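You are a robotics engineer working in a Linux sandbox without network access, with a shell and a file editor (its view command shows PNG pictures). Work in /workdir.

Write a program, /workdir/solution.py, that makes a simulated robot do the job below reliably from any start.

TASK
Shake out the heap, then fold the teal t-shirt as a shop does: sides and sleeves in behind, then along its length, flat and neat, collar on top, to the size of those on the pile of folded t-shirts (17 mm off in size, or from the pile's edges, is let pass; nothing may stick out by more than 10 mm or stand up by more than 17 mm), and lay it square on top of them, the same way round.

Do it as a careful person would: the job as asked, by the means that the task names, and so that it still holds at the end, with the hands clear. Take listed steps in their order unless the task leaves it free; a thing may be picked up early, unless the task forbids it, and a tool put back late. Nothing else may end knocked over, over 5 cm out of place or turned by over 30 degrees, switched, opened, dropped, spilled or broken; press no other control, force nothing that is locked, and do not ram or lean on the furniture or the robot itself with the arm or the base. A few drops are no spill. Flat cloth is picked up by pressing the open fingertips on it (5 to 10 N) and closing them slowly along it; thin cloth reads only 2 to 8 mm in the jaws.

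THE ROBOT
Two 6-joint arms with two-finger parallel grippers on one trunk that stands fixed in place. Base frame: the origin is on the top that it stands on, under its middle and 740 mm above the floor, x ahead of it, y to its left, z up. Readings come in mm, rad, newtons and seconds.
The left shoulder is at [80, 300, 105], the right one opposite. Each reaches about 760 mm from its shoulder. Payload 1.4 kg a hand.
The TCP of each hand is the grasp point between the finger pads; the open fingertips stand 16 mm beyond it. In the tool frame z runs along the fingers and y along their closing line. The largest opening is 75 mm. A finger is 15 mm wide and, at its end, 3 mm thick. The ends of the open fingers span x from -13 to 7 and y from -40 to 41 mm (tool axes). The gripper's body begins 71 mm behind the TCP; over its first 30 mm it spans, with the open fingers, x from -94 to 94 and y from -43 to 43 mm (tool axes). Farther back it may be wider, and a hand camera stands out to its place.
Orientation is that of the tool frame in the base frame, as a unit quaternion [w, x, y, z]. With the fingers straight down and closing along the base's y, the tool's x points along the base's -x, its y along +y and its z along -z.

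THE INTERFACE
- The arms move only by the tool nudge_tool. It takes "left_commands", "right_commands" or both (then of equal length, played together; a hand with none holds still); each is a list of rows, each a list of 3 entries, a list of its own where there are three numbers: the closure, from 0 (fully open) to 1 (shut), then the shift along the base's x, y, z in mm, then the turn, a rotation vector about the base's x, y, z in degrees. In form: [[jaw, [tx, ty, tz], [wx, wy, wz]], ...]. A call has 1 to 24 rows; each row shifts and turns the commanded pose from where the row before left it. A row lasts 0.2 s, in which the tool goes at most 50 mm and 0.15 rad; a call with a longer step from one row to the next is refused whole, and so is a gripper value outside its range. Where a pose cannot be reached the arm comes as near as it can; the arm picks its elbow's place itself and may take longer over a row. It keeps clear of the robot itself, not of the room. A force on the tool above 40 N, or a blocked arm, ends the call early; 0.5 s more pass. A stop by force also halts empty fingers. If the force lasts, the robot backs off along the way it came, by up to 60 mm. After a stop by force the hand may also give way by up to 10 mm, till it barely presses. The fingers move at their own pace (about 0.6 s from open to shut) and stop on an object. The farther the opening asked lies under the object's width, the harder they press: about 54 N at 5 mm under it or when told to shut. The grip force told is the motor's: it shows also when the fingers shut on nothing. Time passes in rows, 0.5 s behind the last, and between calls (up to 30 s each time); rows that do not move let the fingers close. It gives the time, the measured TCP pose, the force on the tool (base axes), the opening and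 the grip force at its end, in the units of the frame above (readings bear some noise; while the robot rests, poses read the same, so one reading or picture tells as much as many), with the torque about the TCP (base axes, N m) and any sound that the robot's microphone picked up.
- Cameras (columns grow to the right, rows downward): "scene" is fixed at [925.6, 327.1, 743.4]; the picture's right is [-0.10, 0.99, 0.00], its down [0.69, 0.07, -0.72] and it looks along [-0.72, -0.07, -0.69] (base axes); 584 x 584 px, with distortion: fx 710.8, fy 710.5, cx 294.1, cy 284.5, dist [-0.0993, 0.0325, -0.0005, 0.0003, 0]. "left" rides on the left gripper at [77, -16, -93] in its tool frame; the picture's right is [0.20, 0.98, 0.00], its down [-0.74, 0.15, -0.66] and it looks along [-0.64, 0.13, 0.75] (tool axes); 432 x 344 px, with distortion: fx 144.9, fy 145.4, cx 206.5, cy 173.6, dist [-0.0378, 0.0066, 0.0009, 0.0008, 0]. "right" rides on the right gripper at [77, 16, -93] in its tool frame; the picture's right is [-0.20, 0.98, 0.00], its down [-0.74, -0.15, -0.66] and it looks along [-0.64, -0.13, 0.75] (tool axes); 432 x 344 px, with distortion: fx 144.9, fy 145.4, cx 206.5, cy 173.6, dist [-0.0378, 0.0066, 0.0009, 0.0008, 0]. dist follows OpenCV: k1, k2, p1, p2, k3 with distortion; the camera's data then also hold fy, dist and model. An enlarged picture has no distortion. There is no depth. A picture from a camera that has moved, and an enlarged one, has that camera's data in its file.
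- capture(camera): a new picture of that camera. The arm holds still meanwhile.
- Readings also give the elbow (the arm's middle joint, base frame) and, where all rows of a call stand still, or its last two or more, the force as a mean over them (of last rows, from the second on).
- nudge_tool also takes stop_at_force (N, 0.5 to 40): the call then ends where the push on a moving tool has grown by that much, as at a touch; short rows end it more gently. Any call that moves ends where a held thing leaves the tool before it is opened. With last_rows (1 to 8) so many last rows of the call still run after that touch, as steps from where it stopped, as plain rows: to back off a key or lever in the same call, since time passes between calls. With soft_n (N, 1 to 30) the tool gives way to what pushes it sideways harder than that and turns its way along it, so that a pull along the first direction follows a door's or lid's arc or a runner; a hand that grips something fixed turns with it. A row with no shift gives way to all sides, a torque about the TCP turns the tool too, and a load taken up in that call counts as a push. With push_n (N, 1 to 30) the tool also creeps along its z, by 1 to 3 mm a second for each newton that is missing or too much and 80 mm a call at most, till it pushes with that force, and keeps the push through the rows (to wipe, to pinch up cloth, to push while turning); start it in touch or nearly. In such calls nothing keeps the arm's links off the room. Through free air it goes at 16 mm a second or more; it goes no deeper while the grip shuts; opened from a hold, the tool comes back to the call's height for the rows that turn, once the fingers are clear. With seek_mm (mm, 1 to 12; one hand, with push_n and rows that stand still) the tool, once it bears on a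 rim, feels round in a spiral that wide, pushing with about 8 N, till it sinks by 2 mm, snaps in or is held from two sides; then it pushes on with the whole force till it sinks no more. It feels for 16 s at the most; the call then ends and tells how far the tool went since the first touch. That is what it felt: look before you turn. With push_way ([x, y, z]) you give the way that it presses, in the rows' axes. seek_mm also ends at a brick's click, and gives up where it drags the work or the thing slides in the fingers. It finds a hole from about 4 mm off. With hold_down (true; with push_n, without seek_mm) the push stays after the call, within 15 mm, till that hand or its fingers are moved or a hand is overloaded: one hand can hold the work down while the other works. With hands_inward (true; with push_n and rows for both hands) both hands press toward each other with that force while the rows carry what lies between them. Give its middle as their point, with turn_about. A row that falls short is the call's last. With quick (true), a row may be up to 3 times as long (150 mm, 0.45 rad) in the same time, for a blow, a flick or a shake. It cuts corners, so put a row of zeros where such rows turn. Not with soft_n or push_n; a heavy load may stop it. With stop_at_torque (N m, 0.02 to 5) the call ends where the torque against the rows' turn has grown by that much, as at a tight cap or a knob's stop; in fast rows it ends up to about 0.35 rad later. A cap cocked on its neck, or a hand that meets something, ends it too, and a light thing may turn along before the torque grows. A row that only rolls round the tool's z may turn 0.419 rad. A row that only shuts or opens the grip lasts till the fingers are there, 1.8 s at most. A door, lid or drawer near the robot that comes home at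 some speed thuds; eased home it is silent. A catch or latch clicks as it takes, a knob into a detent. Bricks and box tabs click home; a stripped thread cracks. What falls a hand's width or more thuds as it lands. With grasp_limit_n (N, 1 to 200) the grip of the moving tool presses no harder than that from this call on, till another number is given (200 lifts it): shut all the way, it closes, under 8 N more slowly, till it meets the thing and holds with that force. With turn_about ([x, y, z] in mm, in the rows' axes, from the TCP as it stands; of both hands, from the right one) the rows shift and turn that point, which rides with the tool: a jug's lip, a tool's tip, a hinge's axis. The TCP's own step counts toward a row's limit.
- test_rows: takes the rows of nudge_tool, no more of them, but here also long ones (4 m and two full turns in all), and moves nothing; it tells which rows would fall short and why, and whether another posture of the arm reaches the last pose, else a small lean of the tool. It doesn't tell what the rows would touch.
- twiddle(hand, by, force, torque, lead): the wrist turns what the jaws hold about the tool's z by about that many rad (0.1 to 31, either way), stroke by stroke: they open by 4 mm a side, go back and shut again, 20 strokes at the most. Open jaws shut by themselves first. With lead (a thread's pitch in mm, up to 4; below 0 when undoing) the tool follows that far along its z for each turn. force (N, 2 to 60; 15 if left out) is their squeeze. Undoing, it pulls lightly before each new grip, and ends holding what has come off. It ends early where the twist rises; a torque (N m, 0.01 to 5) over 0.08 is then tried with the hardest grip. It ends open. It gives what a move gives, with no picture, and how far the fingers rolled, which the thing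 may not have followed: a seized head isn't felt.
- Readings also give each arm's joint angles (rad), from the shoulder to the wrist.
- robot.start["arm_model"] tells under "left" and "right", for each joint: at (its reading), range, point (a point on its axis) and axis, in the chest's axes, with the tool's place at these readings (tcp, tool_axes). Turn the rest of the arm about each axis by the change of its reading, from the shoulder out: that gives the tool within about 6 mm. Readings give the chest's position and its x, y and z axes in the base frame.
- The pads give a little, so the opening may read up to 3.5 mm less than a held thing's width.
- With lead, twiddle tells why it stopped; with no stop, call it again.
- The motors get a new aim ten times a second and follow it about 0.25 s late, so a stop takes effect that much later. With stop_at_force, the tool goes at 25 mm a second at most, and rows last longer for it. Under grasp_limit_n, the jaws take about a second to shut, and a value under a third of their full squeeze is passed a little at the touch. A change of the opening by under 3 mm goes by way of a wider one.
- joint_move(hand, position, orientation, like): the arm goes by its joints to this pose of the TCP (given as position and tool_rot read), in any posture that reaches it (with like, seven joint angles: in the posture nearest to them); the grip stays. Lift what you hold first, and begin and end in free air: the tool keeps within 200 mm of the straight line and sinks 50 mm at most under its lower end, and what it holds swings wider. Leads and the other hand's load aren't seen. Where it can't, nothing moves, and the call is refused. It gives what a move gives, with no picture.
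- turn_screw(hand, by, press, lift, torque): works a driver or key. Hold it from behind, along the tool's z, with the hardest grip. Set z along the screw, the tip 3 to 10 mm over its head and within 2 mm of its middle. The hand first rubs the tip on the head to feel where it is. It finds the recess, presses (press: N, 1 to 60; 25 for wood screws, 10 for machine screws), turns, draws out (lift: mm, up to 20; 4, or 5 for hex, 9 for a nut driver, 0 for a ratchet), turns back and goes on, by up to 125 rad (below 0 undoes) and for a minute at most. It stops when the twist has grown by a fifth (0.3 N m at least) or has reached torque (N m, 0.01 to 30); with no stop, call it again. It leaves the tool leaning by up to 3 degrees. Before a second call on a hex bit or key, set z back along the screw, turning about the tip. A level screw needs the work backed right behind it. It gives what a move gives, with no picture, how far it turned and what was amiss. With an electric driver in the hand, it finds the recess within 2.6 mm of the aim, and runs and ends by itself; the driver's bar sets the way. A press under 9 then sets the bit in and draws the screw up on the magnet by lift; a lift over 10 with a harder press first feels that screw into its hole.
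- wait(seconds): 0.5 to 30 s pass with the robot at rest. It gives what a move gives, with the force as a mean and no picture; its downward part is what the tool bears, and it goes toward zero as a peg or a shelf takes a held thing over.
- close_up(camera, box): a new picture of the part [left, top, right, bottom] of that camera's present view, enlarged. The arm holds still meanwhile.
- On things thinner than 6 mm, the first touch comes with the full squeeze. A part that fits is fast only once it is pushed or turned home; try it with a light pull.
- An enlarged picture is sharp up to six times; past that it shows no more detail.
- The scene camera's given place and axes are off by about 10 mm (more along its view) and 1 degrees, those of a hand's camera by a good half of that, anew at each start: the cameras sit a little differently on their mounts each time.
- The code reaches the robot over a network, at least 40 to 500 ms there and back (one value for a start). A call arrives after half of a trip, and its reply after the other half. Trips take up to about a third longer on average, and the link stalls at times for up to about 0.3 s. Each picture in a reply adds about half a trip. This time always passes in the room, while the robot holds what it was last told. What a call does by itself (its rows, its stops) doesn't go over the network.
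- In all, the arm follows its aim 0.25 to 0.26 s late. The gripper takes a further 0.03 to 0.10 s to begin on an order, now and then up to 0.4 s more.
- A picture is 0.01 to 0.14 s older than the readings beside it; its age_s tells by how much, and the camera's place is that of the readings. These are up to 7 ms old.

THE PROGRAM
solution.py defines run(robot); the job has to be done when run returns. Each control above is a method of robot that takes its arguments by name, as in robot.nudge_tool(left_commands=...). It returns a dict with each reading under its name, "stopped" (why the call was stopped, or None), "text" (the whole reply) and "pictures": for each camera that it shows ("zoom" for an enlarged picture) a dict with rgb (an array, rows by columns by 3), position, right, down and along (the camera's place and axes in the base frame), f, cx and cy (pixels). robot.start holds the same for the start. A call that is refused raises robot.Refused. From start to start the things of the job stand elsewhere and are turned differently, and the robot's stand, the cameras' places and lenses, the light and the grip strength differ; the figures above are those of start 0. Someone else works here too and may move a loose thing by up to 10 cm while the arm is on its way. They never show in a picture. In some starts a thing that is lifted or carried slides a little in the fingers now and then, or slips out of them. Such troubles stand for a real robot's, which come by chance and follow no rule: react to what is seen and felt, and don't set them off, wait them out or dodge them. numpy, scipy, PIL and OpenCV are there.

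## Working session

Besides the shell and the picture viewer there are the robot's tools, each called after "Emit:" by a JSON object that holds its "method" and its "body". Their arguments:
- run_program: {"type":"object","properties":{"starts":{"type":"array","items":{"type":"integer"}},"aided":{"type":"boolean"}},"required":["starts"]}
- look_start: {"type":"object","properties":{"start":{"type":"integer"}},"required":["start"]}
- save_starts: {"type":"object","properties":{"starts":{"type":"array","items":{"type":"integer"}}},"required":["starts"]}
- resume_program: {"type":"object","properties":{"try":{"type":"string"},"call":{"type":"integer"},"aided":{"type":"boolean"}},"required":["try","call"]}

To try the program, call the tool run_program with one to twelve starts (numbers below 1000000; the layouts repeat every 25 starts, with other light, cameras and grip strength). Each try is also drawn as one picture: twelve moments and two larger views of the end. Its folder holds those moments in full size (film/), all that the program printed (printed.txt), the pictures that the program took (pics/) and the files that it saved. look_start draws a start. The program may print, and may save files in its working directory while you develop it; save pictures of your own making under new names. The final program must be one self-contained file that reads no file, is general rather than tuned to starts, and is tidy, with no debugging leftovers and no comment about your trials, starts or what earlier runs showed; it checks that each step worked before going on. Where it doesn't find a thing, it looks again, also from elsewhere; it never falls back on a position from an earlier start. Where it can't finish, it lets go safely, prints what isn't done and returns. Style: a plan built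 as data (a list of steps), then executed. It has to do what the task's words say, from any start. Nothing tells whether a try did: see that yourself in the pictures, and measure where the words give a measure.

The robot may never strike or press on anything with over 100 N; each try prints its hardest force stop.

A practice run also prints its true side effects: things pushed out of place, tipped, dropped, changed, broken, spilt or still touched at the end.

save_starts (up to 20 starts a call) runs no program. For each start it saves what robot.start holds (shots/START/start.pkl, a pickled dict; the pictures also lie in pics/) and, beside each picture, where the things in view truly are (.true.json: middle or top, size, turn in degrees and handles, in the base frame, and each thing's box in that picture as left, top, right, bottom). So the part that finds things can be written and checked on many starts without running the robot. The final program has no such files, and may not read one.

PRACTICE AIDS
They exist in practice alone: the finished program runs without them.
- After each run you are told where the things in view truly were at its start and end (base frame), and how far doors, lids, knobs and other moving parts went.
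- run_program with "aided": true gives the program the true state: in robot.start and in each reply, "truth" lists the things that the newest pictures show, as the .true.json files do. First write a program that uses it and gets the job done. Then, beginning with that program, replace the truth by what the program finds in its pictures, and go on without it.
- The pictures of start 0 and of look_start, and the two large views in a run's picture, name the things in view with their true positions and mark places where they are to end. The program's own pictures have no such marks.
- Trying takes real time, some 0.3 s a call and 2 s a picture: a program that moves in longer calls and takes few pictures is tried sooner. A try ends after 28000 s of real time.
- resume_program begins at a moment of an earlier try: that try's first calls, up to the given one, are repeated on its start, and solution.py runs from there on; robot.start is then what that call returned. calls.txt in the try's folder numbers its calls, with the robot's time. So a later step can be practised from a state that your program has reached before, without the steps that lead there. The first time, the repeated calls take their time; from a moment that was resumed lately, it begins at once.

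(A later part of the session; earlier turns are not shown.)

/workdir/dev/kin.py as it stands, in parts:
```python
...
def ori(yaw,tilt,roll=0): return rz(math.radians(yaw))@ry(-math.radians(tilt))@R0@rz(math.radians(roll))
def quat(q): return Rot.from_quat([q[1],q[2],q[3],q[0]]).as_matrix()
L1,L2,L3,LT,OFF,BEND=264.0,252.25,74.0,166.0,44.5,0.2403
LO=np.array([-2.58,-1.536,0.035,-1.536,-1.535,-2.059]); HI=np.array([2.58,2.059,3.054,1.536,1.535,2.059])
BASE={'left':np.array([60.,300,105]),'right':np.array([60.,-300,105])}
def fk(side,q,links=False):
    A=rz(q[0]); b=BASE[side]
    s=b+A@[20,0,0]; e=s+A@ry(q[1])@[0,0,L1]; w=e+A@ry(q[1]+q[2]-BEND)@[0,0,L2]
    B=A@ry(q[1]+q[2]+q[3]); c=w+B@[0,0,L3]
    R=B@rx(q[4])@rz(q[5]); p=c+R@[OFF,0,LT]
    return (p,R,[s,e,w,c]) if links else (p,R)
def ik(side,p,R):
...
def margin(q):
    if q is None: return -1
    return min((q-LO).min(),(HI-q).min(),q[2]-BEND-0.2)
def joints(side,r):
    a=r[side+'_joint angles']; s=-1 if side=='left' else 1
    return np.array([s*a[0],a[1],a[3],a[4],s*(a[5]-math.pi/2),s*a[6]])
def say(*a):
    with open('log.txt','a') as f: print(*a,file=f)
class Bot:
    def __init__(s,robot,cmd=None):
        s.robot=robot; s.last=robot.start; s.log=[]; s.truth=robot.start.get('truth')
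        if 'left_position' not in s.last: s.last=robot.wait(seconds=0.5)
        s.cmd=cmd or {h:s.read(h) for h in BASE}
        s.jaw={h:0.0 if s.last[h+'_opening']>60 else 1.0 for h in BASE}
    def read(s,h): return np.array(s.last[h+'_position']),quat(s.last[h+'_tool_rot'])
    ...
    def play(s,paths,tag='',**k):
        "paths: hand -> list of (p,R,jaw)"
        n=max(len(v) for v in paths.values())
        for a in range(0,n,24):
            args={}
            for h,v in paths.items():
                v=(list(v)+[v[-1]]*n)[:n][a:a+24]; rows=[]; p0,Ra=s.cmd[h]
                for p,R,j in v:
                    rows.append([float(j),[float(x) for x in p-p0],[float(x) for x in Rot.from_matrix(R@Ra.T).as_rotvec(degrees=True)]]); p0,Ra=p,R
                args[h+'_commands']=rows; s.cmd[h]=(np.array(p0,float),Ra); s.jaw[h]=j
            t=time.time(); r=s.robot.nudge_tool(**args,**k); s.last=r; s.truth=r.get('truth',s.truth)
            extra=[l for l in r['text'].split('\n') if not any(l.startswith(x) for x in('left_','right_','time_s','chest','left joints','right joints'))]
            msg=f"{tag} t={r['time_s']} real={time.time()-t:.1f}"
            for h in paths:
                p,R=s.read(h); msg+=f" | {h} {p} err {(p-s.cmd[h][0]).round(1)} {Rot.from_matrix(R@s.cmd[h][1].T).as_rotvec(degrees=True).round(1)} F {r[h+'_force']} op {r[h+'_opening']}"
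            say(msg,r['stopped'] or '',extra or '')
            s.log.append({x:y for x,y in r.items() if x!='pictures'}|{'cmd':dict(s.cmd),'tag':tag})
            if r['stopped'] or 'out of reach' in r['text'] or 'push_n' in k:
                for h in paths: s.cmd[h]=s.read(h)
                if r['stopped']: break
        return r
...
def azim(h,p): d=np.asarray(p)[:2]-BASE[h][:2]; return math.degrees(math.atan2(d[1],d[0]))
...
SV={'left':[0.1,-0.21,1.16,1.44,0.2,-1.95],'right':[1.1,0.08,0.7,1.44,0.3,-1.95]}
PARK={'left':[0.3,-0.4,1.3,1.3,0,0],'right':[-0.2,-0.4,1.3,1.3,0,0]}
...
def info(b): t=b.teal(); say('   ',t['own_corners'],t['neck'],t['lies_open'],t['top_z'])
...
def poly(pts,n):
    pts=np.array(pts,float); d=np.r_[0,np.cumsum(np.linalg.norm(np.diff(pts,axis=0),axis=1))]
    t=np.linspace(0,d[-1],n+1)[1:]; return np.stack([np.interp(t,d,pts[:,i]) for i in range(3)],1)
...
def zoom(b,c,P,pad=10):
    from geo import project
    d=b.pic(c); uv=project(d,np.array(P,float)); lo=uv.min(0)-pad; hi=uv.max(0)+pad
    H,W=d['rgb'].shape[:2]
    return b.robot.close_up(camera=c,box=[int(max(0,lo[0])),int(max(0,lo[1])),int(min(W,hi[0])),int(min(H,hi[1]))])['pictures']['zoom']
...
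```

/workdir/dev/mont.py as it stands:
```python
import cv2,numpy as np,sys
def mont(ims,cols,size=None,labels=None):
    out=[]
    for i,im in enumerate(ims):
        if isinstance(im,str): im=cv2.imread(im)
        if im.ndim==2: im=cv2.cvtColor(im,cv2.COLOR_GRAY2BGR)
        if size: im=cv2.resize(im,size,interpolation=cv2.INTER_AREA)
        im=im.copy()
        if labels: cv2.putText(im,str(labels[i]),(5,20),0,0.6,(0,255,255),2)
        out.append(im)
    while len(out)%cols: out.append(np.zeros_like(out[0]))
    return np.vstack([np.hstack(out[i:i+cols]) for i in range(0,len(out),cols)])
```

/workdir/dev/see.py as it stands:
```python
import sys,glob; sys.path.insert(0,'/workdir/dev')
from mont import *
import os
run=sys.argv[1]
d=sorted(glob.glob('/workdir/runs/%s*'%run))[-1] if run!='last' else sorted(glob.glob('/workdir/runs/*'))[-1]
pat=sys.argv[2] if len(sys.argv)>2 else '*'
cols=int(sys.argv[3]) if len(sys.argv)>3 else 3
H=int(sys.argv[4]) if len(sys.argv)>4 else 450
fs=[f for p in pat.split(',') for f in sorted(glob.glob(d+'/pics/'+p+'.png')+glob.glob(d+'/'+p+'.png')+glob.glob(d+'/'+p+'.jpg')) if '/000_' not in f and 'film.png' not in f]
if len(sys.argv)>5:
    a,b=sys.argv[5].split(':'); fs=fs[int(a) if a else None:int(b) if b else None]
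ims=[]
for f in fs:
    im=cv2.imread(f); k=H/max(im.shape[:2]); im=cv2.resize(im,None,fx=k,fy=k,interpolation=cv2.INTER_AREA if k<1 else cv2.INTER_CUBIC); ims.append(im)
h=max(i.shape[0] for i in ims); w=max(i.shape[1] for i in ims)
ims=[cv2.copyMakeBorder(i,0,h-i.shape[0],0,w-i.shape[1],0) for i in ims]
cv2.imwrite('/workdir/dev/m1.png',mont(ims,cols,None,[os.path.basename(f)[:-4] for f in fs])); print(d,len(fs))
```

View /workdir/dev/m1.png

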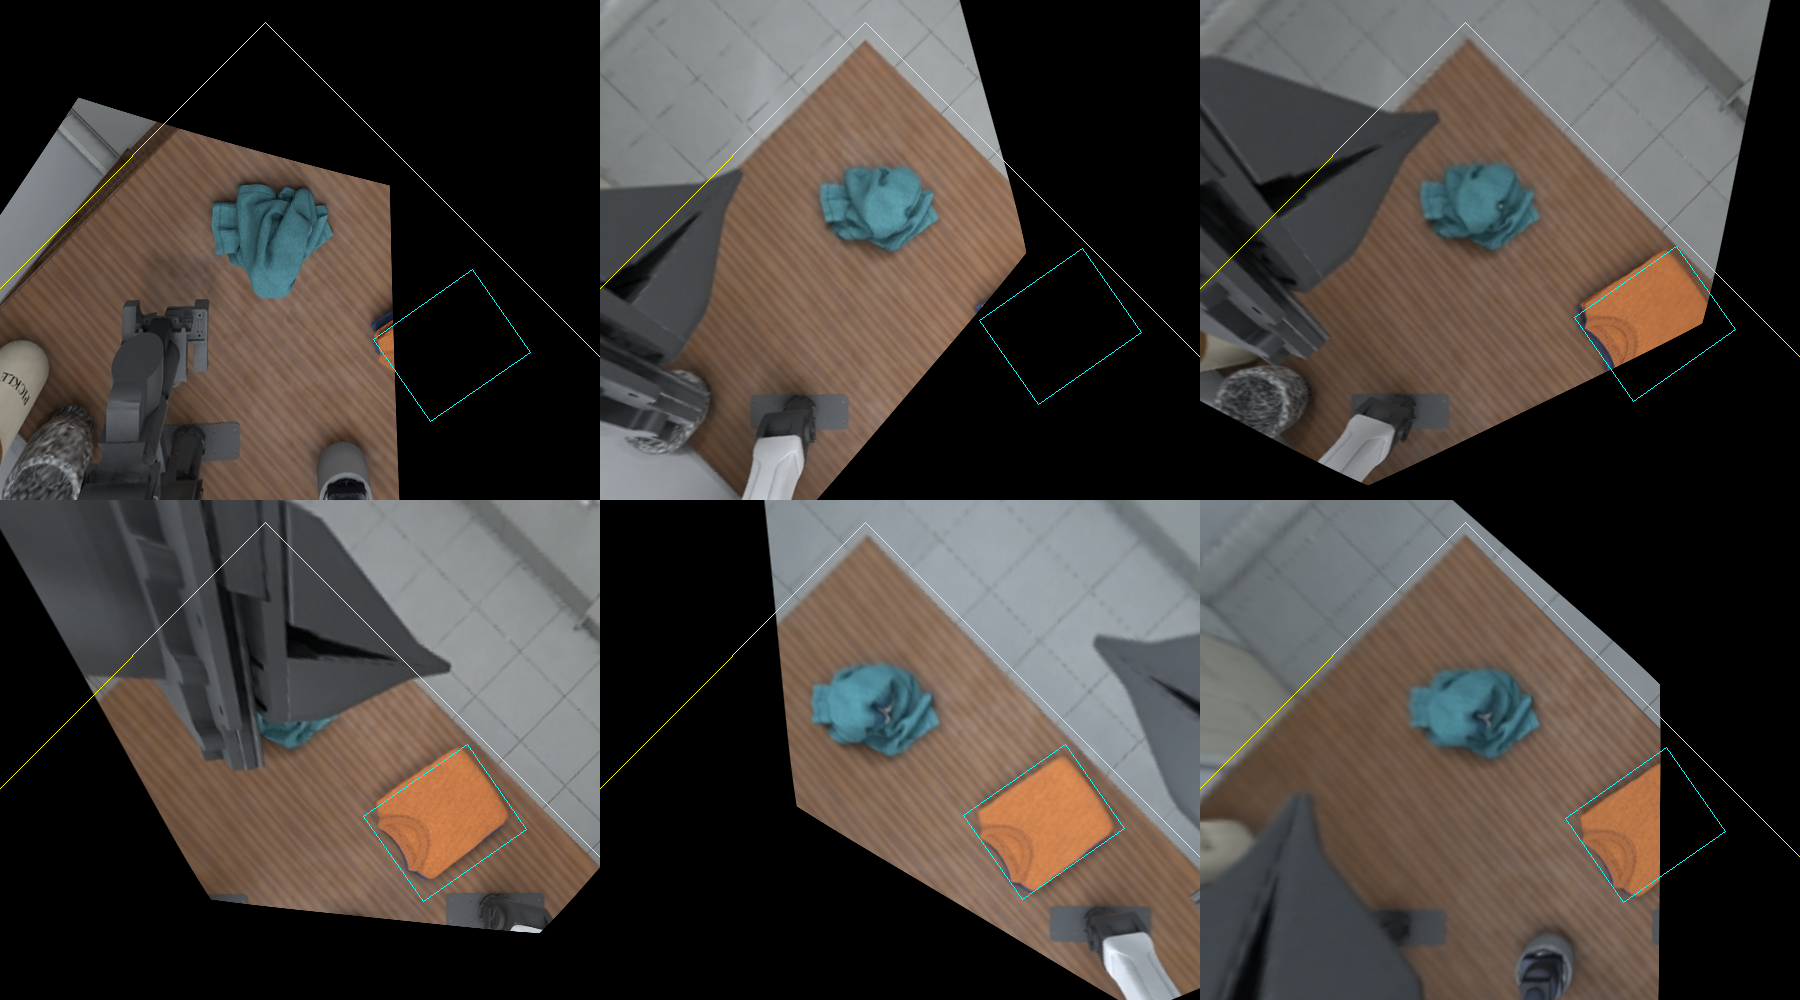

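```bash
cd /workdir; cat > dev/bot2.py <<'E'
from kin import *
from geo import project
np.set_printoptions(linewidth=220,suppress=True)
DEAD=np.array([.009,.012,.017,.020,.014,.046]); SAG=np.array([0,-.002,.005,0,0,0])
def wxyz(R): x,y,z,w=Rot.from_matrix(R).as_quat(); return [float(w),float(x),float(y),float(z)]
def like(h,q): s=-1 if h=='left' else 1; return [float(v) for v in(s*q[0],q[1],0,q[2],q[3],s*q[4]+math.pi/2,s*q[5])]
def lean(h,p,yaw=None,lo=0,m=0.09,roll=0):
    "least outward lean that reaches p; yaw = heading of the hand"
    az=azim(h,p)
    for t in np.arange(lo,170,1.):
        R=ori(az,t,roll if yaw is None else (az-yaw))
        if margin(ik(h,p,R))>m: return R
class B2:
    def __init__(s,robot):
        s.robot=robot; s.truth=robot.start.get('truth'); s.last=robot.start; s.log=[]
        if 'left_position' not in s.last: s.last=robot.wait(seconds=.5)
        s.q={h:joints(h,s.last) for h in BASE}; s.cmd={h:s.q[h].copy() for h in BASE}; s.dir={h:np.zeros(6) for h in BASE}
        s.jaw={h:1.0 if s.last[h+'_gripper_force']>10 else 1-s.last[h+'_opening']/75 for h in BASE}
        s.jaw={h:min(1,max(0,j)) for h,j in s.jaw.items()}
    def teal(s): return next((t for t in s.truth or [] if 'teal' in t['name']),None)
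    def pose(s,h): return fk(h,s.q[h])
    def pos(s,h): return fk(h,s.q[h])[0]
    def at(s,h): return np.array(s.last[h+'_position'])
    def note(s,r,hs,tag,t):
        s.last=r; s.truth=r.get('truth',s.truth)
        extra=[l for l in r['text'].split('\n') if not any(l.startswith(x) for x in('left_','right_','time_s','chest','left joints','right joints'))]
        msg=f"{tag} t={r['time_s']} real={time.time()-t:.0f}"
        for h in hs: msg+=f" | {h[0]} {s.at(h).round()} e{(s.at(h)-s.pos(h)).round()} q{((joints(h,r)-s.q[h])*1000).round()} F{np.round(r[h+'_force'])} op {r[h+'_opening']}".replace('.]',']').replace('. ',' ').replace('  ',' ').replace('  ',' ')
        say(msg,r['stopped'] or '',extra or '')
        s.log.append({x:y for x,y in r.items() if x!='pictures'}|{'q':dict(s.q),'cmd':dict(s.cmd),'tag':tag})
    def jump(s,h,q):
        q=np.array(q,float); s.dir[h]=np.clip((q-s.q[h])/.02,-1,1); c=q+DEAD*s.dir[h]-SAG; p,R=fk(h,c); t=time.time()
        r=s.robot.joint_move(hand=h,position=[float(v) for v in p],orientation=wxyz(R),like=like(h,c)); s.q[h]=q; s.cmd[h]=c; s.note(r,[h],'jump',t)
    def play(s,paths,tag='',**k):
        "paths: hand -> list of (q,jaw)"
        n=max(len(v) for v in paths.values()); C={h:[] for h in paths}; lim=(145,.44) if k.get('quick') else (49,.148)
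        prev={h:s.cmd[h] for h in paths}
        for i in range(n):
            nxt={}
            for h,v in paths.items():
                q,j=v[min(i,len(v)-1)]; s.dir[h]=np.clip(s.dir[h]+(q-s.q[h])/.008,-1,1); s.q[h]=q; s.jaw[h]=j
                nxt[h]=np.clip(q+DEAD*s.dir[h]-SAG,LO+.01,HI-.01)
            m=1
            for h in paths:
                a,b=fk(h,prev[h]),fk(h,nxt[h]); m=max(m,math.ceil(np.linalg.norm(a[0]-b[0])/lim[0]*1.02),math.ceil(Rot.from_matrix(b[1]@a[1].T).magnitude()/lim[1]*1.02))
            for h in paths: C[h]+=[(prev[h]+(nxt[h]-prev[h])*(u+1)/m,s.jaw[h]) for u in range(m)]
            prev=nxt
        n=len(next(iter(C.values())))
        for a in range(0,n,24):
            args={}
            for h,v in C.items():
                rows=[]; p0,Ra=fk(h,s.cmd[h])
                for c,j in v[a:a+24]:
                    p,R=fk(h,c); rows.append([float(j),[float(x) for x in p-p0],[float(x) for x in Rot.from_matrix(R@Ra.T).as_rotvec(degrees=True)]]); p0,Ra=p,R; s.cmd[h]=c
                args[h+'_commands']=rows
            t=time.time(); r=s.robot.nudge_tool(**args,**k); s.note(r,paths,tag,t)
            if r['stopped'] or 'out of reach' in r['text']:
                for h in paths: s.q[h]=joints(h,r); s.cmd[h]=s.q[h].copy()
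                break
        return r
    def poses(s,h,P,Rs,jaw=None):
        out=[]
        for p,R in zip(P,Rs):
            q=ik(h,p,R); assert margin(q)>0,(h,p,q); out.append((q,s.jaw[h] if jaw is None else jaw))
        return out
    def track(s,h,pts,n,yaw=None,jaw=None,lo=0,roll=0):
        P=poly([s.pos(h)]+list(pts),n); return s.poses(h,P,[lean(h,p,yaw,lo,roll=roll) for p in P],jaw)
    def shift(s,h,d,n=1,jaw=None):
        p,R=s.pose(h); return s.poses(h,[p+np.array(d)*(i+1)/n for i in range(n)],[R]*n,jaw)
    def to(s,h,p,R,jaw=None): return s.poses(h,[np.array(p,float)],[R],jaw)
    def pic(s,c):
        r=s.robot.capture(camera=c); s.truth=r.get('truth',s.truth); return r['pictures'][c]
    def save(s): pickle.dump({'log':s.log},open('log.pkl','wb'))
    def pinch(s,T,jaw=.5,depth=14,look=True):
        "T: hand -> (xy, yaw)"
        R={}
        for h,(q,yaw) in T.items():
            p=np.array([q[0],q[1],65.]); R[h]=lean(h,p,yaw)
        s.play({h:s.to(h,[q[0],q[1],65],R[h],jaw) for h,(q,_) in T.items()},'hover')
        if look:
            for h in T: s.pic(h)
        s.play({h:s.shift(h,[0,0,-40],2)+s.shift(h,[0,0,-60],2)[1:] for h in T},'down')
        s.play({h:s.shift(h,[0,0,s.at(h)[2]-depth-s.pos(h)[2]])+[(ik(h,s.pos(h)*[1,1,0]+[0,0,s.at(h)[2]-depth],R[h]),j) for j in np.linspace(jaw,1,4)[1:]]*1 for h in T},'close')
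        s.floor={h:s.at(h)[2] for h in T}
        s.play({h:s.to(h,s.pos(h)*[1,1,0]+[0,0,s.at(h)[2]+10],R[h]) for h in T},'ease'); info(s)
    def drop(s,hs,jaw=.5):
        s.play({h:[(s.q[h],j) for j in np.linspace(1,jaw,4)[1:]]+[(s.q[h],jaw)] for h in hs},'open')
        s.play({h:s.track(h,[s.pos(h)*[1,1,0]+[0,0,90]],3,roll=math.degrees(s.q[h][5])) for h in hs},'up'); info(s)
    def survey(s,P=None):
        s.jump('right',PARK['right']); s.jump('left',SV['left']); s.play({'left':[(s.q['left'],1)]},'shut')
        P=P or [[x,y,0] for x in(180,620) for y in(-50,450)]
        zoom(s,'left',P); zoom(s,'scene',P); say(s.teal())
E
cat > solution.py <<'E'
import sys,os; sys.path.insert(0,'/workdir/dev')
from bot2 import *
def run(robot):
    b=B2(robot)
    oc=np.array(b.teal()['own_corners'])
    q={'left':oc[0]+[12,-20,0],'right':oc[1]+[12,20,0]}
    for h in BASE:
        p=q[h]*[1,1,0]+[0,0,110]; b.jump(h,ik(h,p,lean(h,p,0)))
    b.pinch({h:(q[h],0) for h in BASE})
    if min(b.last[h+'_opening'] for h in BASE)<1: b.save(); return
    Y={'left':q['left'][1]-40,'right':q['right'][1]-40}
    b.play({h:b.track(h,[[400,Y[h],200],[350,Y[h],470]],14,0) for h in BASE},'lift'); info(b); b.pic('scene')
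    b.play({h:[b.shift(h,[x,0,0])[0] for x in(-50,-50,30,30,-50,-50,0,0,0,0)] for h in BASE},'shake',quick=True); info(b); b.pic('scene')
    b.play({h:b.track(h,[[200,Y[h],440],[200,Y[h],400],[540,Y[h],50],[570,Y[h],22]],22,0) for h in BASE},'lay'); info(b); b.pic('scene')
    b.drop(BASE)
    b.survey()
    b.save()
E
```

```text
(no output)
```

Emit:
{"method": "resume_program", "body": {"try": "008_start8", "call": 64, "aided": true}}

```text
start 8: the program crashed; ended at 156 s after 10 calls; force stops 0; side effects: tee is still touched; picture: runs/010_start8/film.png
truly, at the start (base frame, mm): teal t-shirt middle [490.0, 146.0, 32.0], its own corners (two of the hem, then the upper outer ends) [[430.0, 198.0, 1.0], [488.0, 154.0, 1.0], [455.0, 42.0, 1.0], [505.0, 239.0, 1.0]], the middle of its top edge [533.0, 71.0, 5.0], 20% lying open; folded orange t-shirt middle [278.0, -161.0, 31.0], turned 44.0 degrees; folded blue t-shirt middle [270.0, -155.0, 10.0], turned 42.0 degrees; lid middle [212.0, 622.0, 126.0], turned 45.0 degrees; pickle crock middle [212.0, 622.0, 61.0], turned 45.0 degrees; stone mortar middle [99.0, 523.0, 45.0], turned 45.0 degrees
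truly, at the end (base frame, mm): teal t-shirt middle [377.0, 242.0, 268.0], its own corners (two of the hem, then the upper outer ends) [[351.0, 349.0, 466.0], [357.0, 80.0, 445.0], [350.0, 69.0, 108.0], [358.0, 373.0, 172.0]], the middle of its top edge [358.0, 275.0, 74.0], 14% lying open
Traceback (most recent call last):
  File "solution.py", line 13, in run
    b.play({h:[b.shift(h,[x,0,0])[0] for x in(-50,-50,30,30,-50,-50,0,0,0,0)] for h in BASE},'shake',quick=True); info(b); b.pic('scene')
               ~~~~~~~^^^^^^^^^^^
  File "/workdir/dev/bot2.py", line 69, in shift
    p,R=s.pose(h); return s.poses(h,[p+np.array(d)*(i+1)/n for i in range(n)],[R]*n,jaw)
                          ~~~~~~~^^^^^^^^^^^^^^^^^^^^^^^^^^^^^^^^^^^^^^^^^^^^^^^^^^^^^^^
  File "/workdir/dev/bot2.py", line 64, in poses
    q=ik(h,p,R); assert margin(q)>0,(h,p,q); out.append((q,s.jaw[h] if jaw is None else jaw))
                        ^^^^^^^^^^^
AssertionError: ('right', array([380.,  68., 470.]), None)
```

```bash
cd /workdir; d=$(ls -d runs/* | tail -1); cat $d/log.txt; tail -1 $d/calls.txt; python3 dev/see.py last '*' 3 500 -7:
```

```text
jump t=133.3 real=2 | l [343 385 109] e[ 1 -1 -1] q[ 6 -3 5 -9 2 -49] F[ 1 -0 1] op 0.2  
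jump t=135.2 real=2 | r [332 115 110] e[-11 7 -0] q[ 23 -8 17 -8 -13 6] F[-4 -2 -2] op 52.0  
hover t=136.7 real=2 | l [341 391 64] e[-1 5 -2] q[ 6 -2 9 -9 -9 37] F[ 0 -0 1] op 38.0 | r [337 113 67] e[-6 5 2] q[11 -6 3 4 -7 38] F[-0 -0 -0] op 36.9  
down t=138.7 real=6 | l [336 389 17] e[-6 3 12] q[ 6 -22 -20 59 -9 39] F[ 0 -0 12] op 38.0 | r [334 109 24] e[-9 1 19] q[ 11 -31 -16 53 -7 40] F[0 1 9] op 36.9  
close t=150.2 real=126 | l [336 384 17] e[-6 -2 14] q[ 4 -29 -19 67 19 35] F[ 2 -2 14] op 4.2 | r [341 115 27] e[-2 7 17] q[ 10 -23 -23 19 -4 40] F[1 2 2] op 2.7  
ease t=151.2 real=12 | l [340 387 23] e[-2 1 -4] q[ 4 4 11 -7 9 39] F[ 0 -1 -2] op 4.1 | r [343 118 51] e[ 0 10 14] q[ 10 -31 8 -25 -6 38] F[-2 -2 -1] op 2.7  
    [[334.0, 386.0, 14.0], [345.0, 111.0, 36.0], [567.0, 2.0, 8.0], [535.0, 424.0, 1.0]] [447.0, 224.0, 9.0] 0.6 45.0
lift t=155.6 real=41 | l [350 347 470] e[-0 1 -0] q[-1 -8 12 -2 4 33] F[-1 0 -2] op 4.0 | r [347 70 466] e[-3 2 -4] q[ 6 -11 29 -5 -0 33] F[1 1 2] op 2.7  
    [[351.0, 349.0, 466.0], [357.0, 79.0, 445.0], [350.0, 74.0, 107.0], [377.0, 399.0, 174.0]] [352.0, 273.0, 75.0] 0.14 498.0
74 156.0 s capture
/workdir/runs/010_start8 4
```

View /workdir/dev/m1.png

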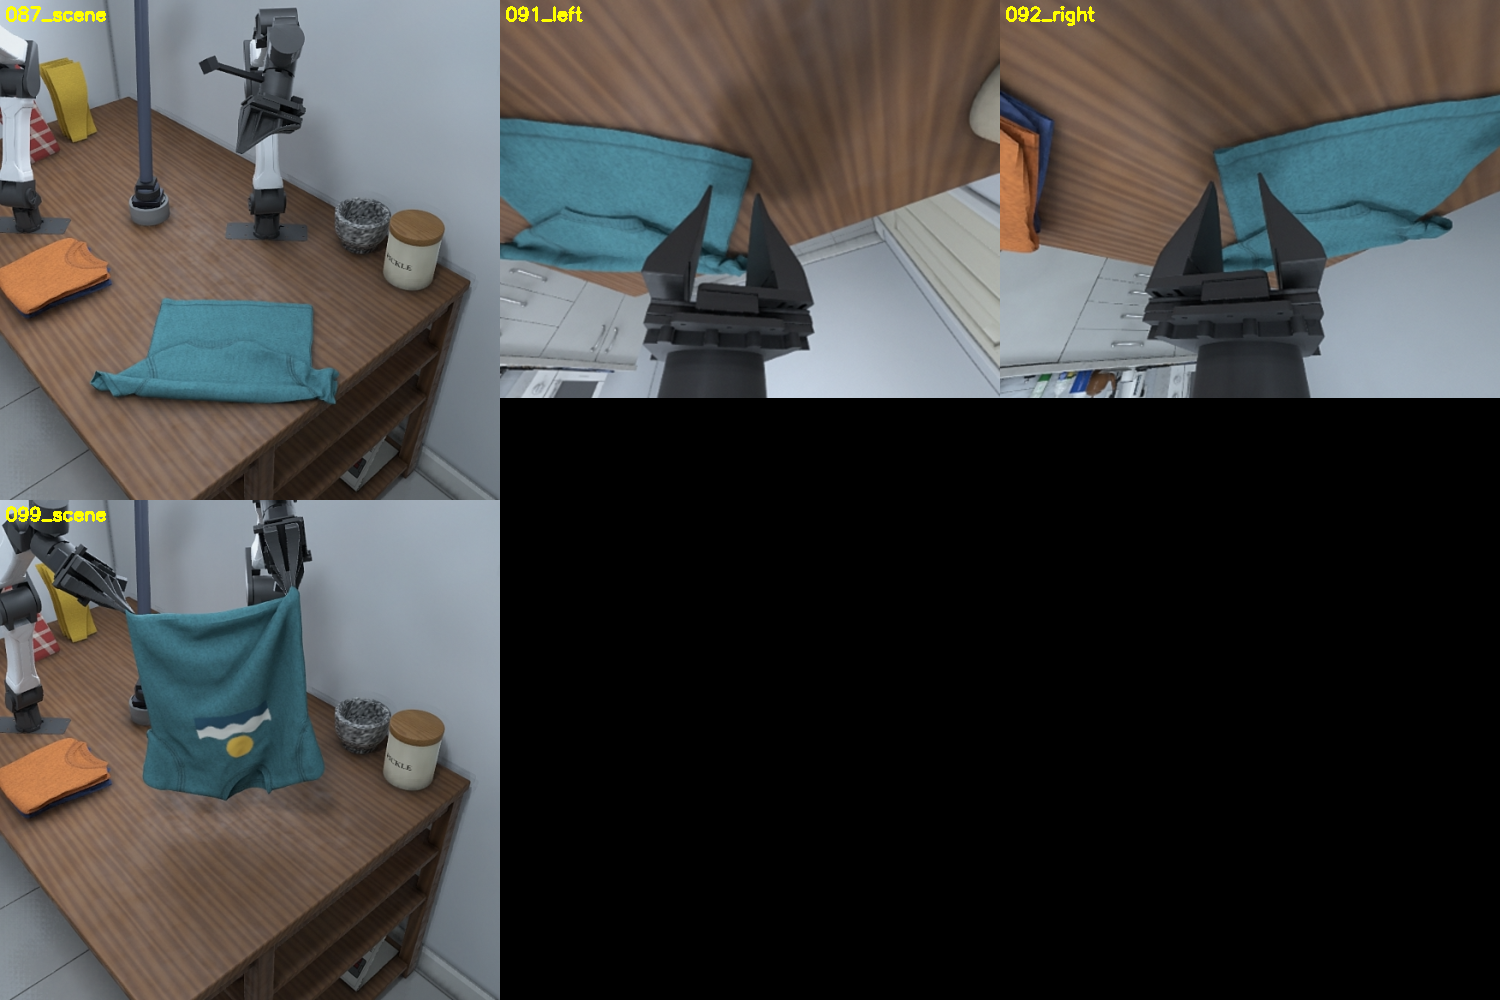

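```bash
cd /workdir; cat > solution.py <<'E'
import sys,os; sys.path.insert(0,'/workdir/dev')
from bot2 import *
def run(robot):
    b=B2(robot)
    Y={'left':357,'right':63}
    def pts(h,P): return b.poses(h,P,[lean(h,p,0,lo=66) for p in np.array(P,float)])
    b.play({h:pts(h,[[x,Y[h],z] for x,z in((330,470),(330,370),(330,370),(330,470),(330,470),(330,370),(330,370),(330,470),(330,470))]) for h in BASE},'shake',quick=True); info(b); b.pic('scene')
    b.play({h:b.track(h,[[200,Y[h],440],[200,Y[h],410],[540,Y[h],60],[580,Y[h],25]],20,0) for h in BASE},'lay'); info(b); b.pic('scene')
    b.play({h:[(b.q[h],.5)] for h in BASE},'open')
    b.play({h:b.track(h,[b.pos(h)+[0,0,70]],3,0) for h in BASE},'up')
    b.survey()
    b.save()
E
```

```text
(no output)
```

Emit:
{"method": "resume_program", "body": {"try": "010_start8", "call": 74, "aided": true}}

```text
start 8: the program crashed; ended at 160 s after 3 calls; force stops 0; side effects: tee is still touched; picture: runs/011_start8/film.png
truly, at the start (base frame, mm): teal t-shirt middle [490.0, 146.0, 32.0], its own corners (two of the hem, then the upper outer ends) [[430.0, 198.0, 1.0], [488.0, 154.0, 1.0], [455.0, 42.0, 1.0], [505.0, 239.0, 1.0]], the middle of its top edge [533.0, 71.0, 5.0], 20% lying open; folded orange t-shirt middle [278.0, -161.0, 31.0], turned 44.0 degrees; folded blue t-shirt middle [270.0, -155.0, 10.0], turned 42.0 degrees; lid middle [212.0, 622.0, 126.0], turned 45.0 degrees; pickle crock middle [212.0, 622.0, 61.0], turned 45.0 degrees; stone mortar middle [99.0, 523.0, 45.0], turned 45.0 degrees
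truly, at the end (base frame, mm): teal t-shirt middle [351.0, 243.0, 268.0], its own corners (two of the hem, then the upper outer ends) [[335.0, 365.0, 468.0], [328.0, 75.0, 454.0], [314.0, 76.0, 116.0], [329.0, 377.0, 161.0]], the middle of its top edge [342.0, 265.0, 70.0], 13% lying open
Traceback (most recent call last):
  File "solution.py", line 8, in run
    b.play({h:b.track(h,[[200,Y[h],440],[200,Y[h],410],[540,Y[h],60],[580,Y[h],25]],20,0) for h in BASE},'lay'); info(b); b.pic('scene')
    ~~~~~~^^^^^^^^^^^^^^^^^^^^^^^^^^^^^^^^^^^^^^^^^^^^^^^^^^^^^^^^^^^^^^^^^^^^^^^^^^^^^^^^^^^^^^^^^^^^^^^^^^^^^
  File "/workdir/dev/bot2.py", line 56, in play
    t=time.time(); r=s.robot.nudge_tool(**args,**k); s.note(r,paths,tag,t)
                     ~~~~~~~~~~~~~~~~~~^^^^^^^^^^^^
Refused: row 4 steps farther than a row can; nothing moved
```

```bash
cd /workdir; d=$(ls -d runs/* | tail -1); cat $d/log.txt; tail -1 $d/calls.txt; python3 dev/see.py last '*' 3 584 -6:
```

```text
shake t=159.4 real=23 | l [337 364 477] e[7 7 7] q[ 5 68 -113 38 -16 43] F[ 1 -1 -3] op 4.3 | r [321 64 480] e[-9 1 10] q[ 4 -58 92 -81 -32 23] F[-1 -0 -4] op 3.3  
    [[338.0, 366.0, 474.0], [329.0, 75.0, 460.0], [338.0, 67.0, 122.0], [379.0, 398.0, 168.0]] [367.0, 266.0, 77.0] 0.16 499.0
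76 159.7 s capture
/workdir/runs/011_start8 2
```

View /workdir/dev/m1.png

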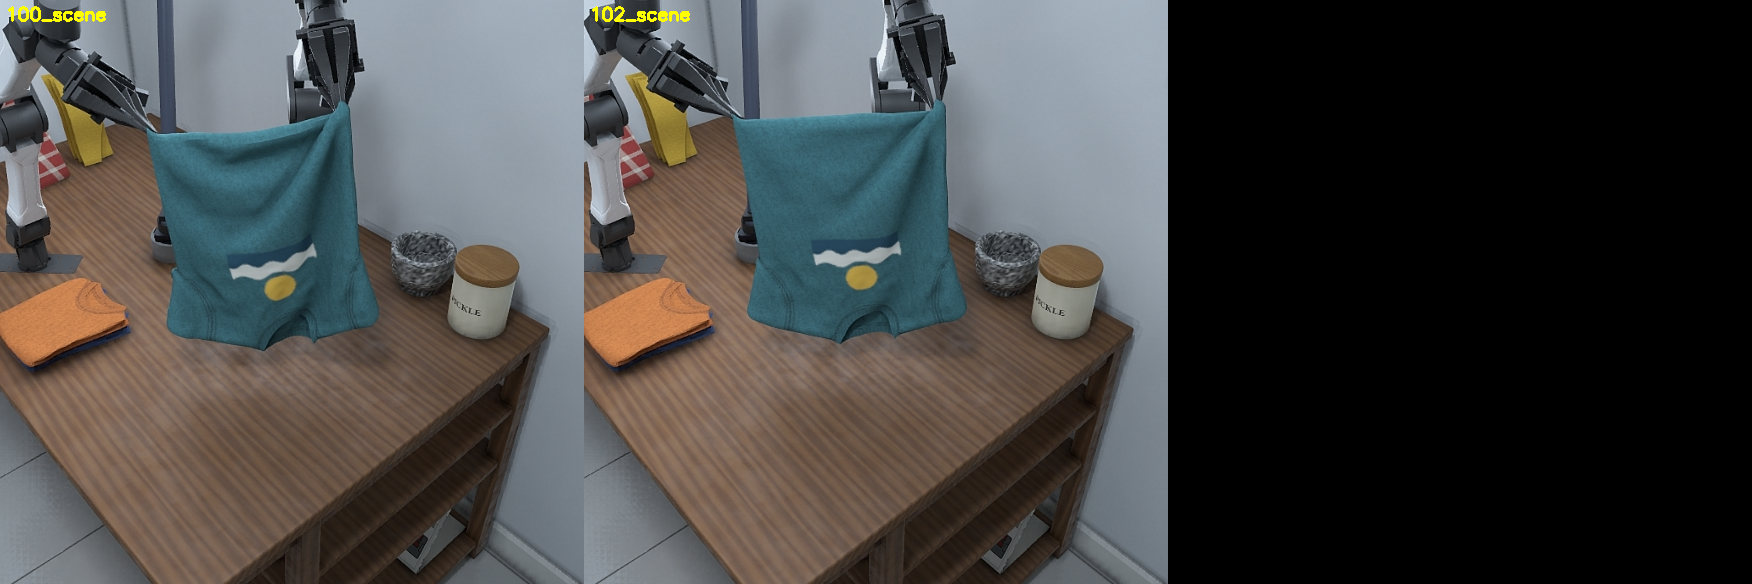

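```bash
cd /workdir; python3 - <<'E'
s=open('dev/bot2.py').read()
a=s.index("            m=1\n"); b=s.index("            for h in paths: C[h]+=")
s=s[:a]+"""            m=1
            def fits(h):
                P=[fk(h,prev[h]+(nxt[h]-prev[h])*u/m) for u in range(m+1)]
                return all(np.linalg.norm(a[0]-b[0])<lim[0] and Rot.from_matrix(b[1]@a[1].T).magnitude()<lim[1] for a,b in zip(P,P[1:]))
            while not all(fits(h) for h in paths): m+=1
"""+s[b:]
open('dev/bot2.py','w').write(s)
E
cat > dev/mock.py <<'E'
import sys,os,glob,runpy; sys.path.insert(0,'/workdir/dev')
from bot2 import *
class Mock:
    class Refused(Exception): pass
    def __init__(s,last):
        s.st=pickle.load(open('/workdir/shots/8/start.pkl','rb')); s.r=dict(last); s.r['pictures']=s.st['pictures']; s.start=s.r
        s.p={h:fk(h,joints(h,last)) for h in BASE}
    def out(s):
        r=dict(s.r,text='',stopped=None)
        for h in BASE:
            p,R=s.p[h]; q=ik(h,p,R); assert margin(q)>-.2,(h,p); p=p.copy(); p[2]=max(p[2],18); q2=ik(h,p,R); q=q if q2 is None else q2
            r[h+'_position']=list(p); r[h+'_tool_rot']=wxyz(R); r[h+'_joint angles']=like(h,q); r[h+'_opening']=3.
        return r
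    def nudge_tool(s,left_commands=None,right_commands=None,quick=False,**k):
        for h,c in(('left',left_commands),('right',right_commands)):
            for j,d,w in c or []:
                assert 0<=j<=1 and np.linalg.norm(d)<=50*(3 if quick else 1) and np.radians(np.linalg.norm(w))<=.15*(3 if quick else 1),(j,d,w)
                s.p[h]=(s.p[h][0]+d,Rot.from_rotvec(w,degrees=True).as_matrix()@s.p[h][1])
        s.r['time_s']=round(s.r['time_s']+.7+.2*len(left_commands or right_commands),1)
        return s.out()
    def joint_move(s,hand,position,orientation,like=None): s.p[hand]=(np.array(position),quat(orientation)); return s.out()
    def wait(s,seconds): return s.out()
    def capture(s,camera): return dict(pictures=s.st['pictures'],truth=s.r['truth'])
    def close_up(s,camera,box): return dict(pictures={'zoom':None})
d=sorted(glob.glob('/workdir/runs/'+sys.argv[1]+'*'))[0]
import ast,re
if os.path.exists(d+'/log.pkl'): last=pickle.load(open(d+'/log.pkl','rb'))['log'][-1]
os.makedirs('/tmp/mock_start8',exist_ok=True); os.chdir('/tmp/mock_start8'); open('log.txt','w')
runpy.run_path('/workdir/solution.py')['run'](Mock(last)); print('mock ok'); os.system('cut -c1-60 log.txt | tail -n '+(sys.argv[2] if len(sys.argv)>2 else '1'))
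E
sed -i '/shake/d' solution.py; python3 dev/mock.py 009
```

```text
{'name': 'teal t-shirt', 'centre': [374.0, 90.0, 21.0], 'cor
mock ok
```

Emit:
{"method": "resume_program", "body": {"try": "011_start8", "call": 76, "aided": true}}

```text
start 8: the program ran to its end; ended at 174 s after 11 calls; force stops 0; side effects: none; picture: runs/012_start8/film.png
truly, at the start (base frame, mm): teal t-shirt middle [490.0, 146.0, 32.0], its own corners (two of the hem, then the upper outer ends) [[430.0, 198.0, 1.0], [488.0, 154.0, 1.0], [455.0, 42.0, 1.0], [505.0, 239.0, 1.0]], the middle of its top edge [533.0, 71.0, 5.0], 20% lying open; folded orange t-shirt middle [278.0, -161.0, 31.0], turned 44.0 degrees; folded blue t-shirt middle [270.0, -155.0, 10.0], turned 42.0 degrees; lid middle [212.0, 622.0, 126.0], turned 45.0 degrees; pickle crock middle [212.0, 622.0, 61.0], turned 45.0 degrees; stone mortar middle [99.0, 523.0, 45.0], turned 45.0 degrees
truly, at the end (base frame, mm): teal t-shirt middle [303.0, 239.0, 28.0], its own corners (two of the hem, then the upper outer ends) [[277.0, 304.0, 52.0], [251.0, 87.0, 28.0], [238.0, 106.0, 1.0], [334.0, 339.0, 1.0]], the middle of its top edge [258.0, 303.0, 2.0], 20% lying open; folded orange t-shirt middle [278.0, -161.0, 31.0], turned 44.0 degrees; folded blue t-shirt middle [270.0, -155.0, 10.0], turned 42.0 degrees
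```

```bash
cd /workdir; d=$(ls -d runs/* | tail -1); cat $d/log.txt; tail -1 $d/calls.txt; python3 dev/see.py last '*' 3 584 -5:
```

```text
lay t=163.3 real=23 | l [285 304 512] e[-295 -53 487] q[ -678 -1953 1384 -1197 -609 933] F[ 1 -2 -1] op 4.6 | r [210 70 436] e[-370 6 412] q[ 466 -848 -176 730 -100 573] F[-0 -1 -2] op 3.0 stopped in row 14 (left hand): the arm was blocked (forearm on something outside); the commanded pose is now the measured one ['the left forearm leant on something, up to 38 N', 'hardest press of base, trunk or arm so far: 33 N', 'stops so far: 1', 'stopped in row 14 (left hand): the arm was blocked (forearm on something outside); the commanded pose is now the measured one']
    [[280.0, 308.0, 519.0], [214.0, 77.0, 414.0], [248.0, 151.0, 79.0], [316.0, 335.0, 221.0]] [264.0, 297.0, 115.0] 0.15 542.0
open t=165.4 real=18 | l [286 298 510] e[ 1 -6 -2] q[ 6 0 -18 44 30 -84] F[-0 -0 -2] op 37.4 | r [216 72 446] e[6 3 9] q[ -4 46 -101 7 3 -44] F[-2 -0 -1] op 37.2  ['the left forearm leant on something, up to 6 N', 'hardest press of base, trunk or arm so far: 33 N', 'stops so far: 1']
up t=168.4 real=10 | l [286 303 576] e[ 1 -1 -6] q[ 55 -23 50 -11 68 -58] F[ 0 -1 -1] op 37.4 | r [209 65 512] e[-1 -4 5] q[ -5 14 -52 35 -6 21] F[-0 0 -2] op 37.2  ['hardest press of base, trunk or arm so far: 33 N', 'stops so far: 1']
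jump t=170.1 real=1 | r [ 292 -348 373] e[-3 -1 2] q[-4 -8 -3 6 3 7] F[-1 0 2] op 37.2  ['hardest press of base, trunk or arm so far: 33 N', 'stops so far: 1']
jump t=171.7 real=1 | l [367 258 394] e[ 4 2 -5] q[ 1 18 -6 0 -10 49] F[ 1 -0 2] op 37.4  ['hardest press of base, trunk or arm so far: 33 N', 'stops so far: 1']
shut t=172.9 real=1 | l [368 258 392] e[ 5 2 -6] q[ 1 18 2 9 -1 -40] F[1 0 1] op 0.1  ['hardest press of base, trunk or arm so far: 33 N', 'stops so far: 1']
{'name': 'teal t-shirt', 'centre': [303.0, 239.0, 28.0], 'corners': [[318.0, 105.0, 27.0], [385.0, 354.0, 27.0], [249.0, 315.0, 6.0], [240.0, 88.0, 23.0]], 'top_z': 91.0, 'own_corners': [[277.0, 304.0, 52.0], [251.0, 87.0, 28.0], [238.0, 106.0, 1.0], [334.0, 339.0, 1.0]], 'lies_open': 0.2, 'neck': [258.0, 303.0, 2.0]}
87 174.1 s close_up
/workdir/runs/012_start8 5
```

View /workdir/dev/m1.png

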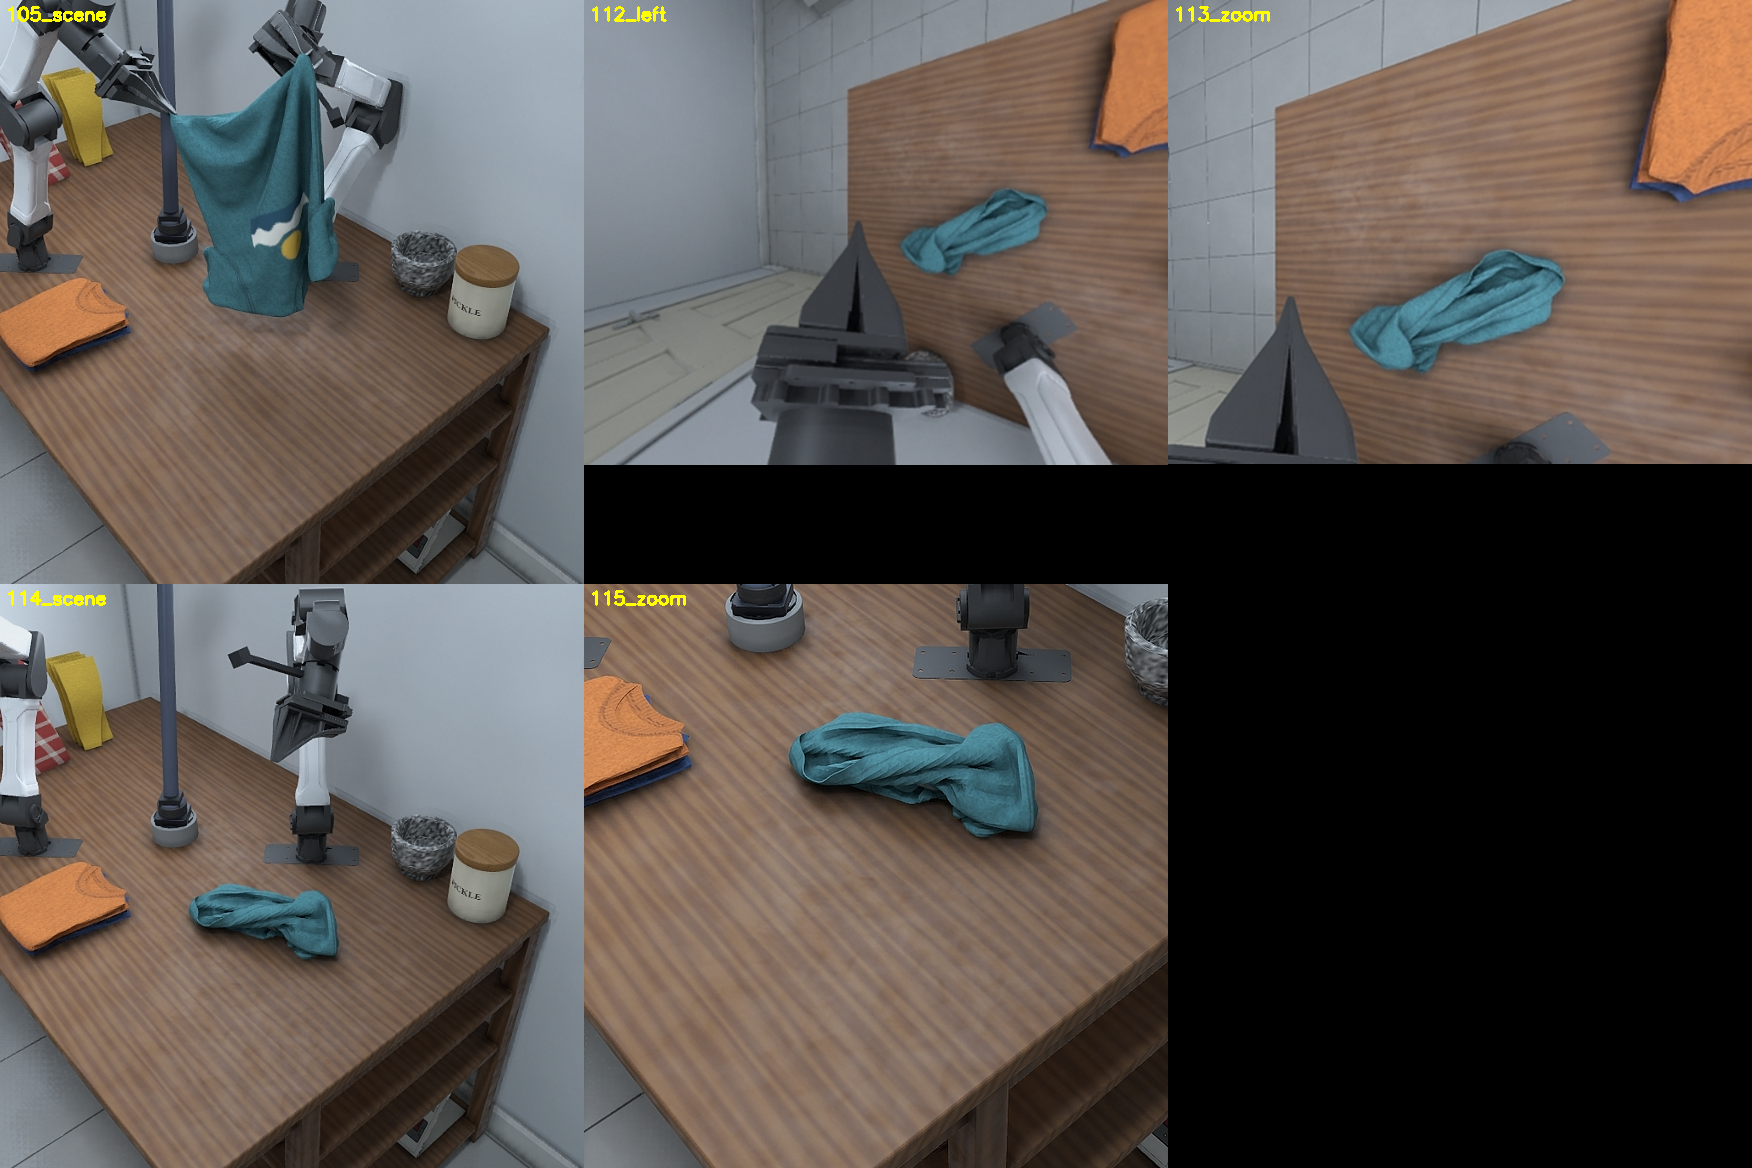

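```bash
cd /workdir; sed -i 's/LO=np.array(\[-2.58,-1.536/LO=np.array([-2.58,-0.52/' dev/kin.py; sed -i "s/            if r\['stopped'\] or 'out of reach' in r\['text'\]:\n                for h in paths: s.q/XX/" dev/bot2.py; python3 - <<'E'
s=open('dev/bot2.py').read()
s=s.replace("s.cmd[h]=s.q[h].copy()\n                break","s.cmd[h]=s.q[h].copy()\n                s.save(); raise SystemExit('stopped')")
s=s.replace("'left joints','right joints'))]","'left joints','right joints','hardest','stops so'))]")
a=s.index("        s.play({h:s.shift(h,[0,0,-40]"); b=s.index("    def drop")
s=s[:a]+"""        s.play({h:s.shift(h,[0,0,-40],1)+s.shift(h,[0,0,-60+z],1) for h in T},'down')
        s.floor={h:s.at(h)[2] for h in T}
        s.play({h:[(s.q[h],1)] for h in T},'close'); info(s)
"""+s[b:]
s=s.replace("depth=14,look=True","z=0,look=True").replace("[q[0],q[1],65],R[h],jaw)","[q[0],q[1],65+z],R[h],jaw)").replace("-60+z","-60").replace("p=np.array([q[0],q[1],65.])","p=np.array([q[0],q[1],65.+z])")
a=s.index("    def drop"); b=s.index("    def survey")
s=s[:a]+"""    def drop(s,hs,jaw=.5):
        s.play({h:[(s.q[h],jaw)] for h in hs},'open')
        s.play({h:s.track(h,[s.pos(h)+[0,0,80]],2,roll=math.degrees(s.q[h][5])) for h in hs},'up'); info(s)
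"""+s[b:]
s=s.replace("s.jump('right',PARK['right']); s.jump('left',SV['left']); s.play({'left':[(s.q['left'],1)]},'shut')","s.jump('right',[-0.2,-0.2,1.2,1.3,0,0]); s.jump('left',[-0.2,-0.15,1.0,1.44,0.18,-1.95])")
open('dev/bot2.py','w').write(s)
E
cat > solution.py <<'E'
import sys,os; sys.path.insert(0,'/workdir/dev')
from bot2 import *
def run(robot):
    b=B2(robot)
    Y={'left':357,'right':60}
    b.play({h:b.track(h,[[590,Y[h],440]],8,0) for h in BASE},'out'); info(b)
    b.play({h:b.track(h,[[590,Y[h],390],[270,Y[h],60],[215,Y[h],22]],20,0) for h in BASE},'lay'); info(b); b.pic('scene')
    b.drop(BASE)
    b.survey()
    b.save()
E
python3 - <<'E'
import sys; sys.path.insert(0,'dev')
from bot2 import *
L=pickle.load(open('runs/009_start8/log.pkl','rb'))['log']
r=[x for x in L if x['tag']=='shake'][0]
pickle.dump({'log':[r]},open('runs/011_start8/log.pkl','wb'))
E
python3 dev/mock.py 011
```

```text
{'name': 'teal t-shirt', 'centre': [375.0, 94.0, 143.0], 'co
mock ok
```

Emit:
{"method": "resume_program", "body": {"try": "011_start8", "call": 76, "aided": true}}

```text
start 8: the program ran to its end; ended at 175 s after 11 calls; force stops 0; side effects: none; picture: runs/013_start8/film.png
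truly, at the start (base frame, mm): teal t-shirt middle [490.0, 146.0, 32.0], its own corners (two of the hem, then the upper outer ends) [[430.0, 198.0, 1.0], [488.0, 154.0, 1.0], [455.0, 42.0, 1.0], [505.0, 239.0, 1.0]], the middle of its top edge [533.0, 71.0, 5.0], 20% lying open; folded orange t-shirt middle [278.0, -161.0, 31.0], turned 44.0 degrees; folded blue t-shirt middle [270.0, -155.0, 10.0], turned 42.0 degrees; lid middle [212.0, 622.0, 126.0], turned 45.0 degrees; pickle crock middle [212.0, 622.0, 61.0], turned 45.0 degrees; stone mortar middle [99.0, 523.0, 45.0], turned 45.0 degrees
truly, at the end (base frame, mm): teal t-shirt middle [432.0, 222.0, 6.0], its own corners (two of the hem, then the upper outer ends) [[205.0, 358.0, 2.0], [219.0, 60.0, 2.0], [546.0, 51.0, 1.0], [514.0, 376.0, 1.0]], the middle of its top edge [603.0, 223.0, 8.0], 89% lying open; folded orange t-shirt middle [278.0, -161.0, 31.0], turned 44.0 degrees; folded blue t-shirt middle [270.0, -155.0, 10.0], turned 42.0 degrees
```

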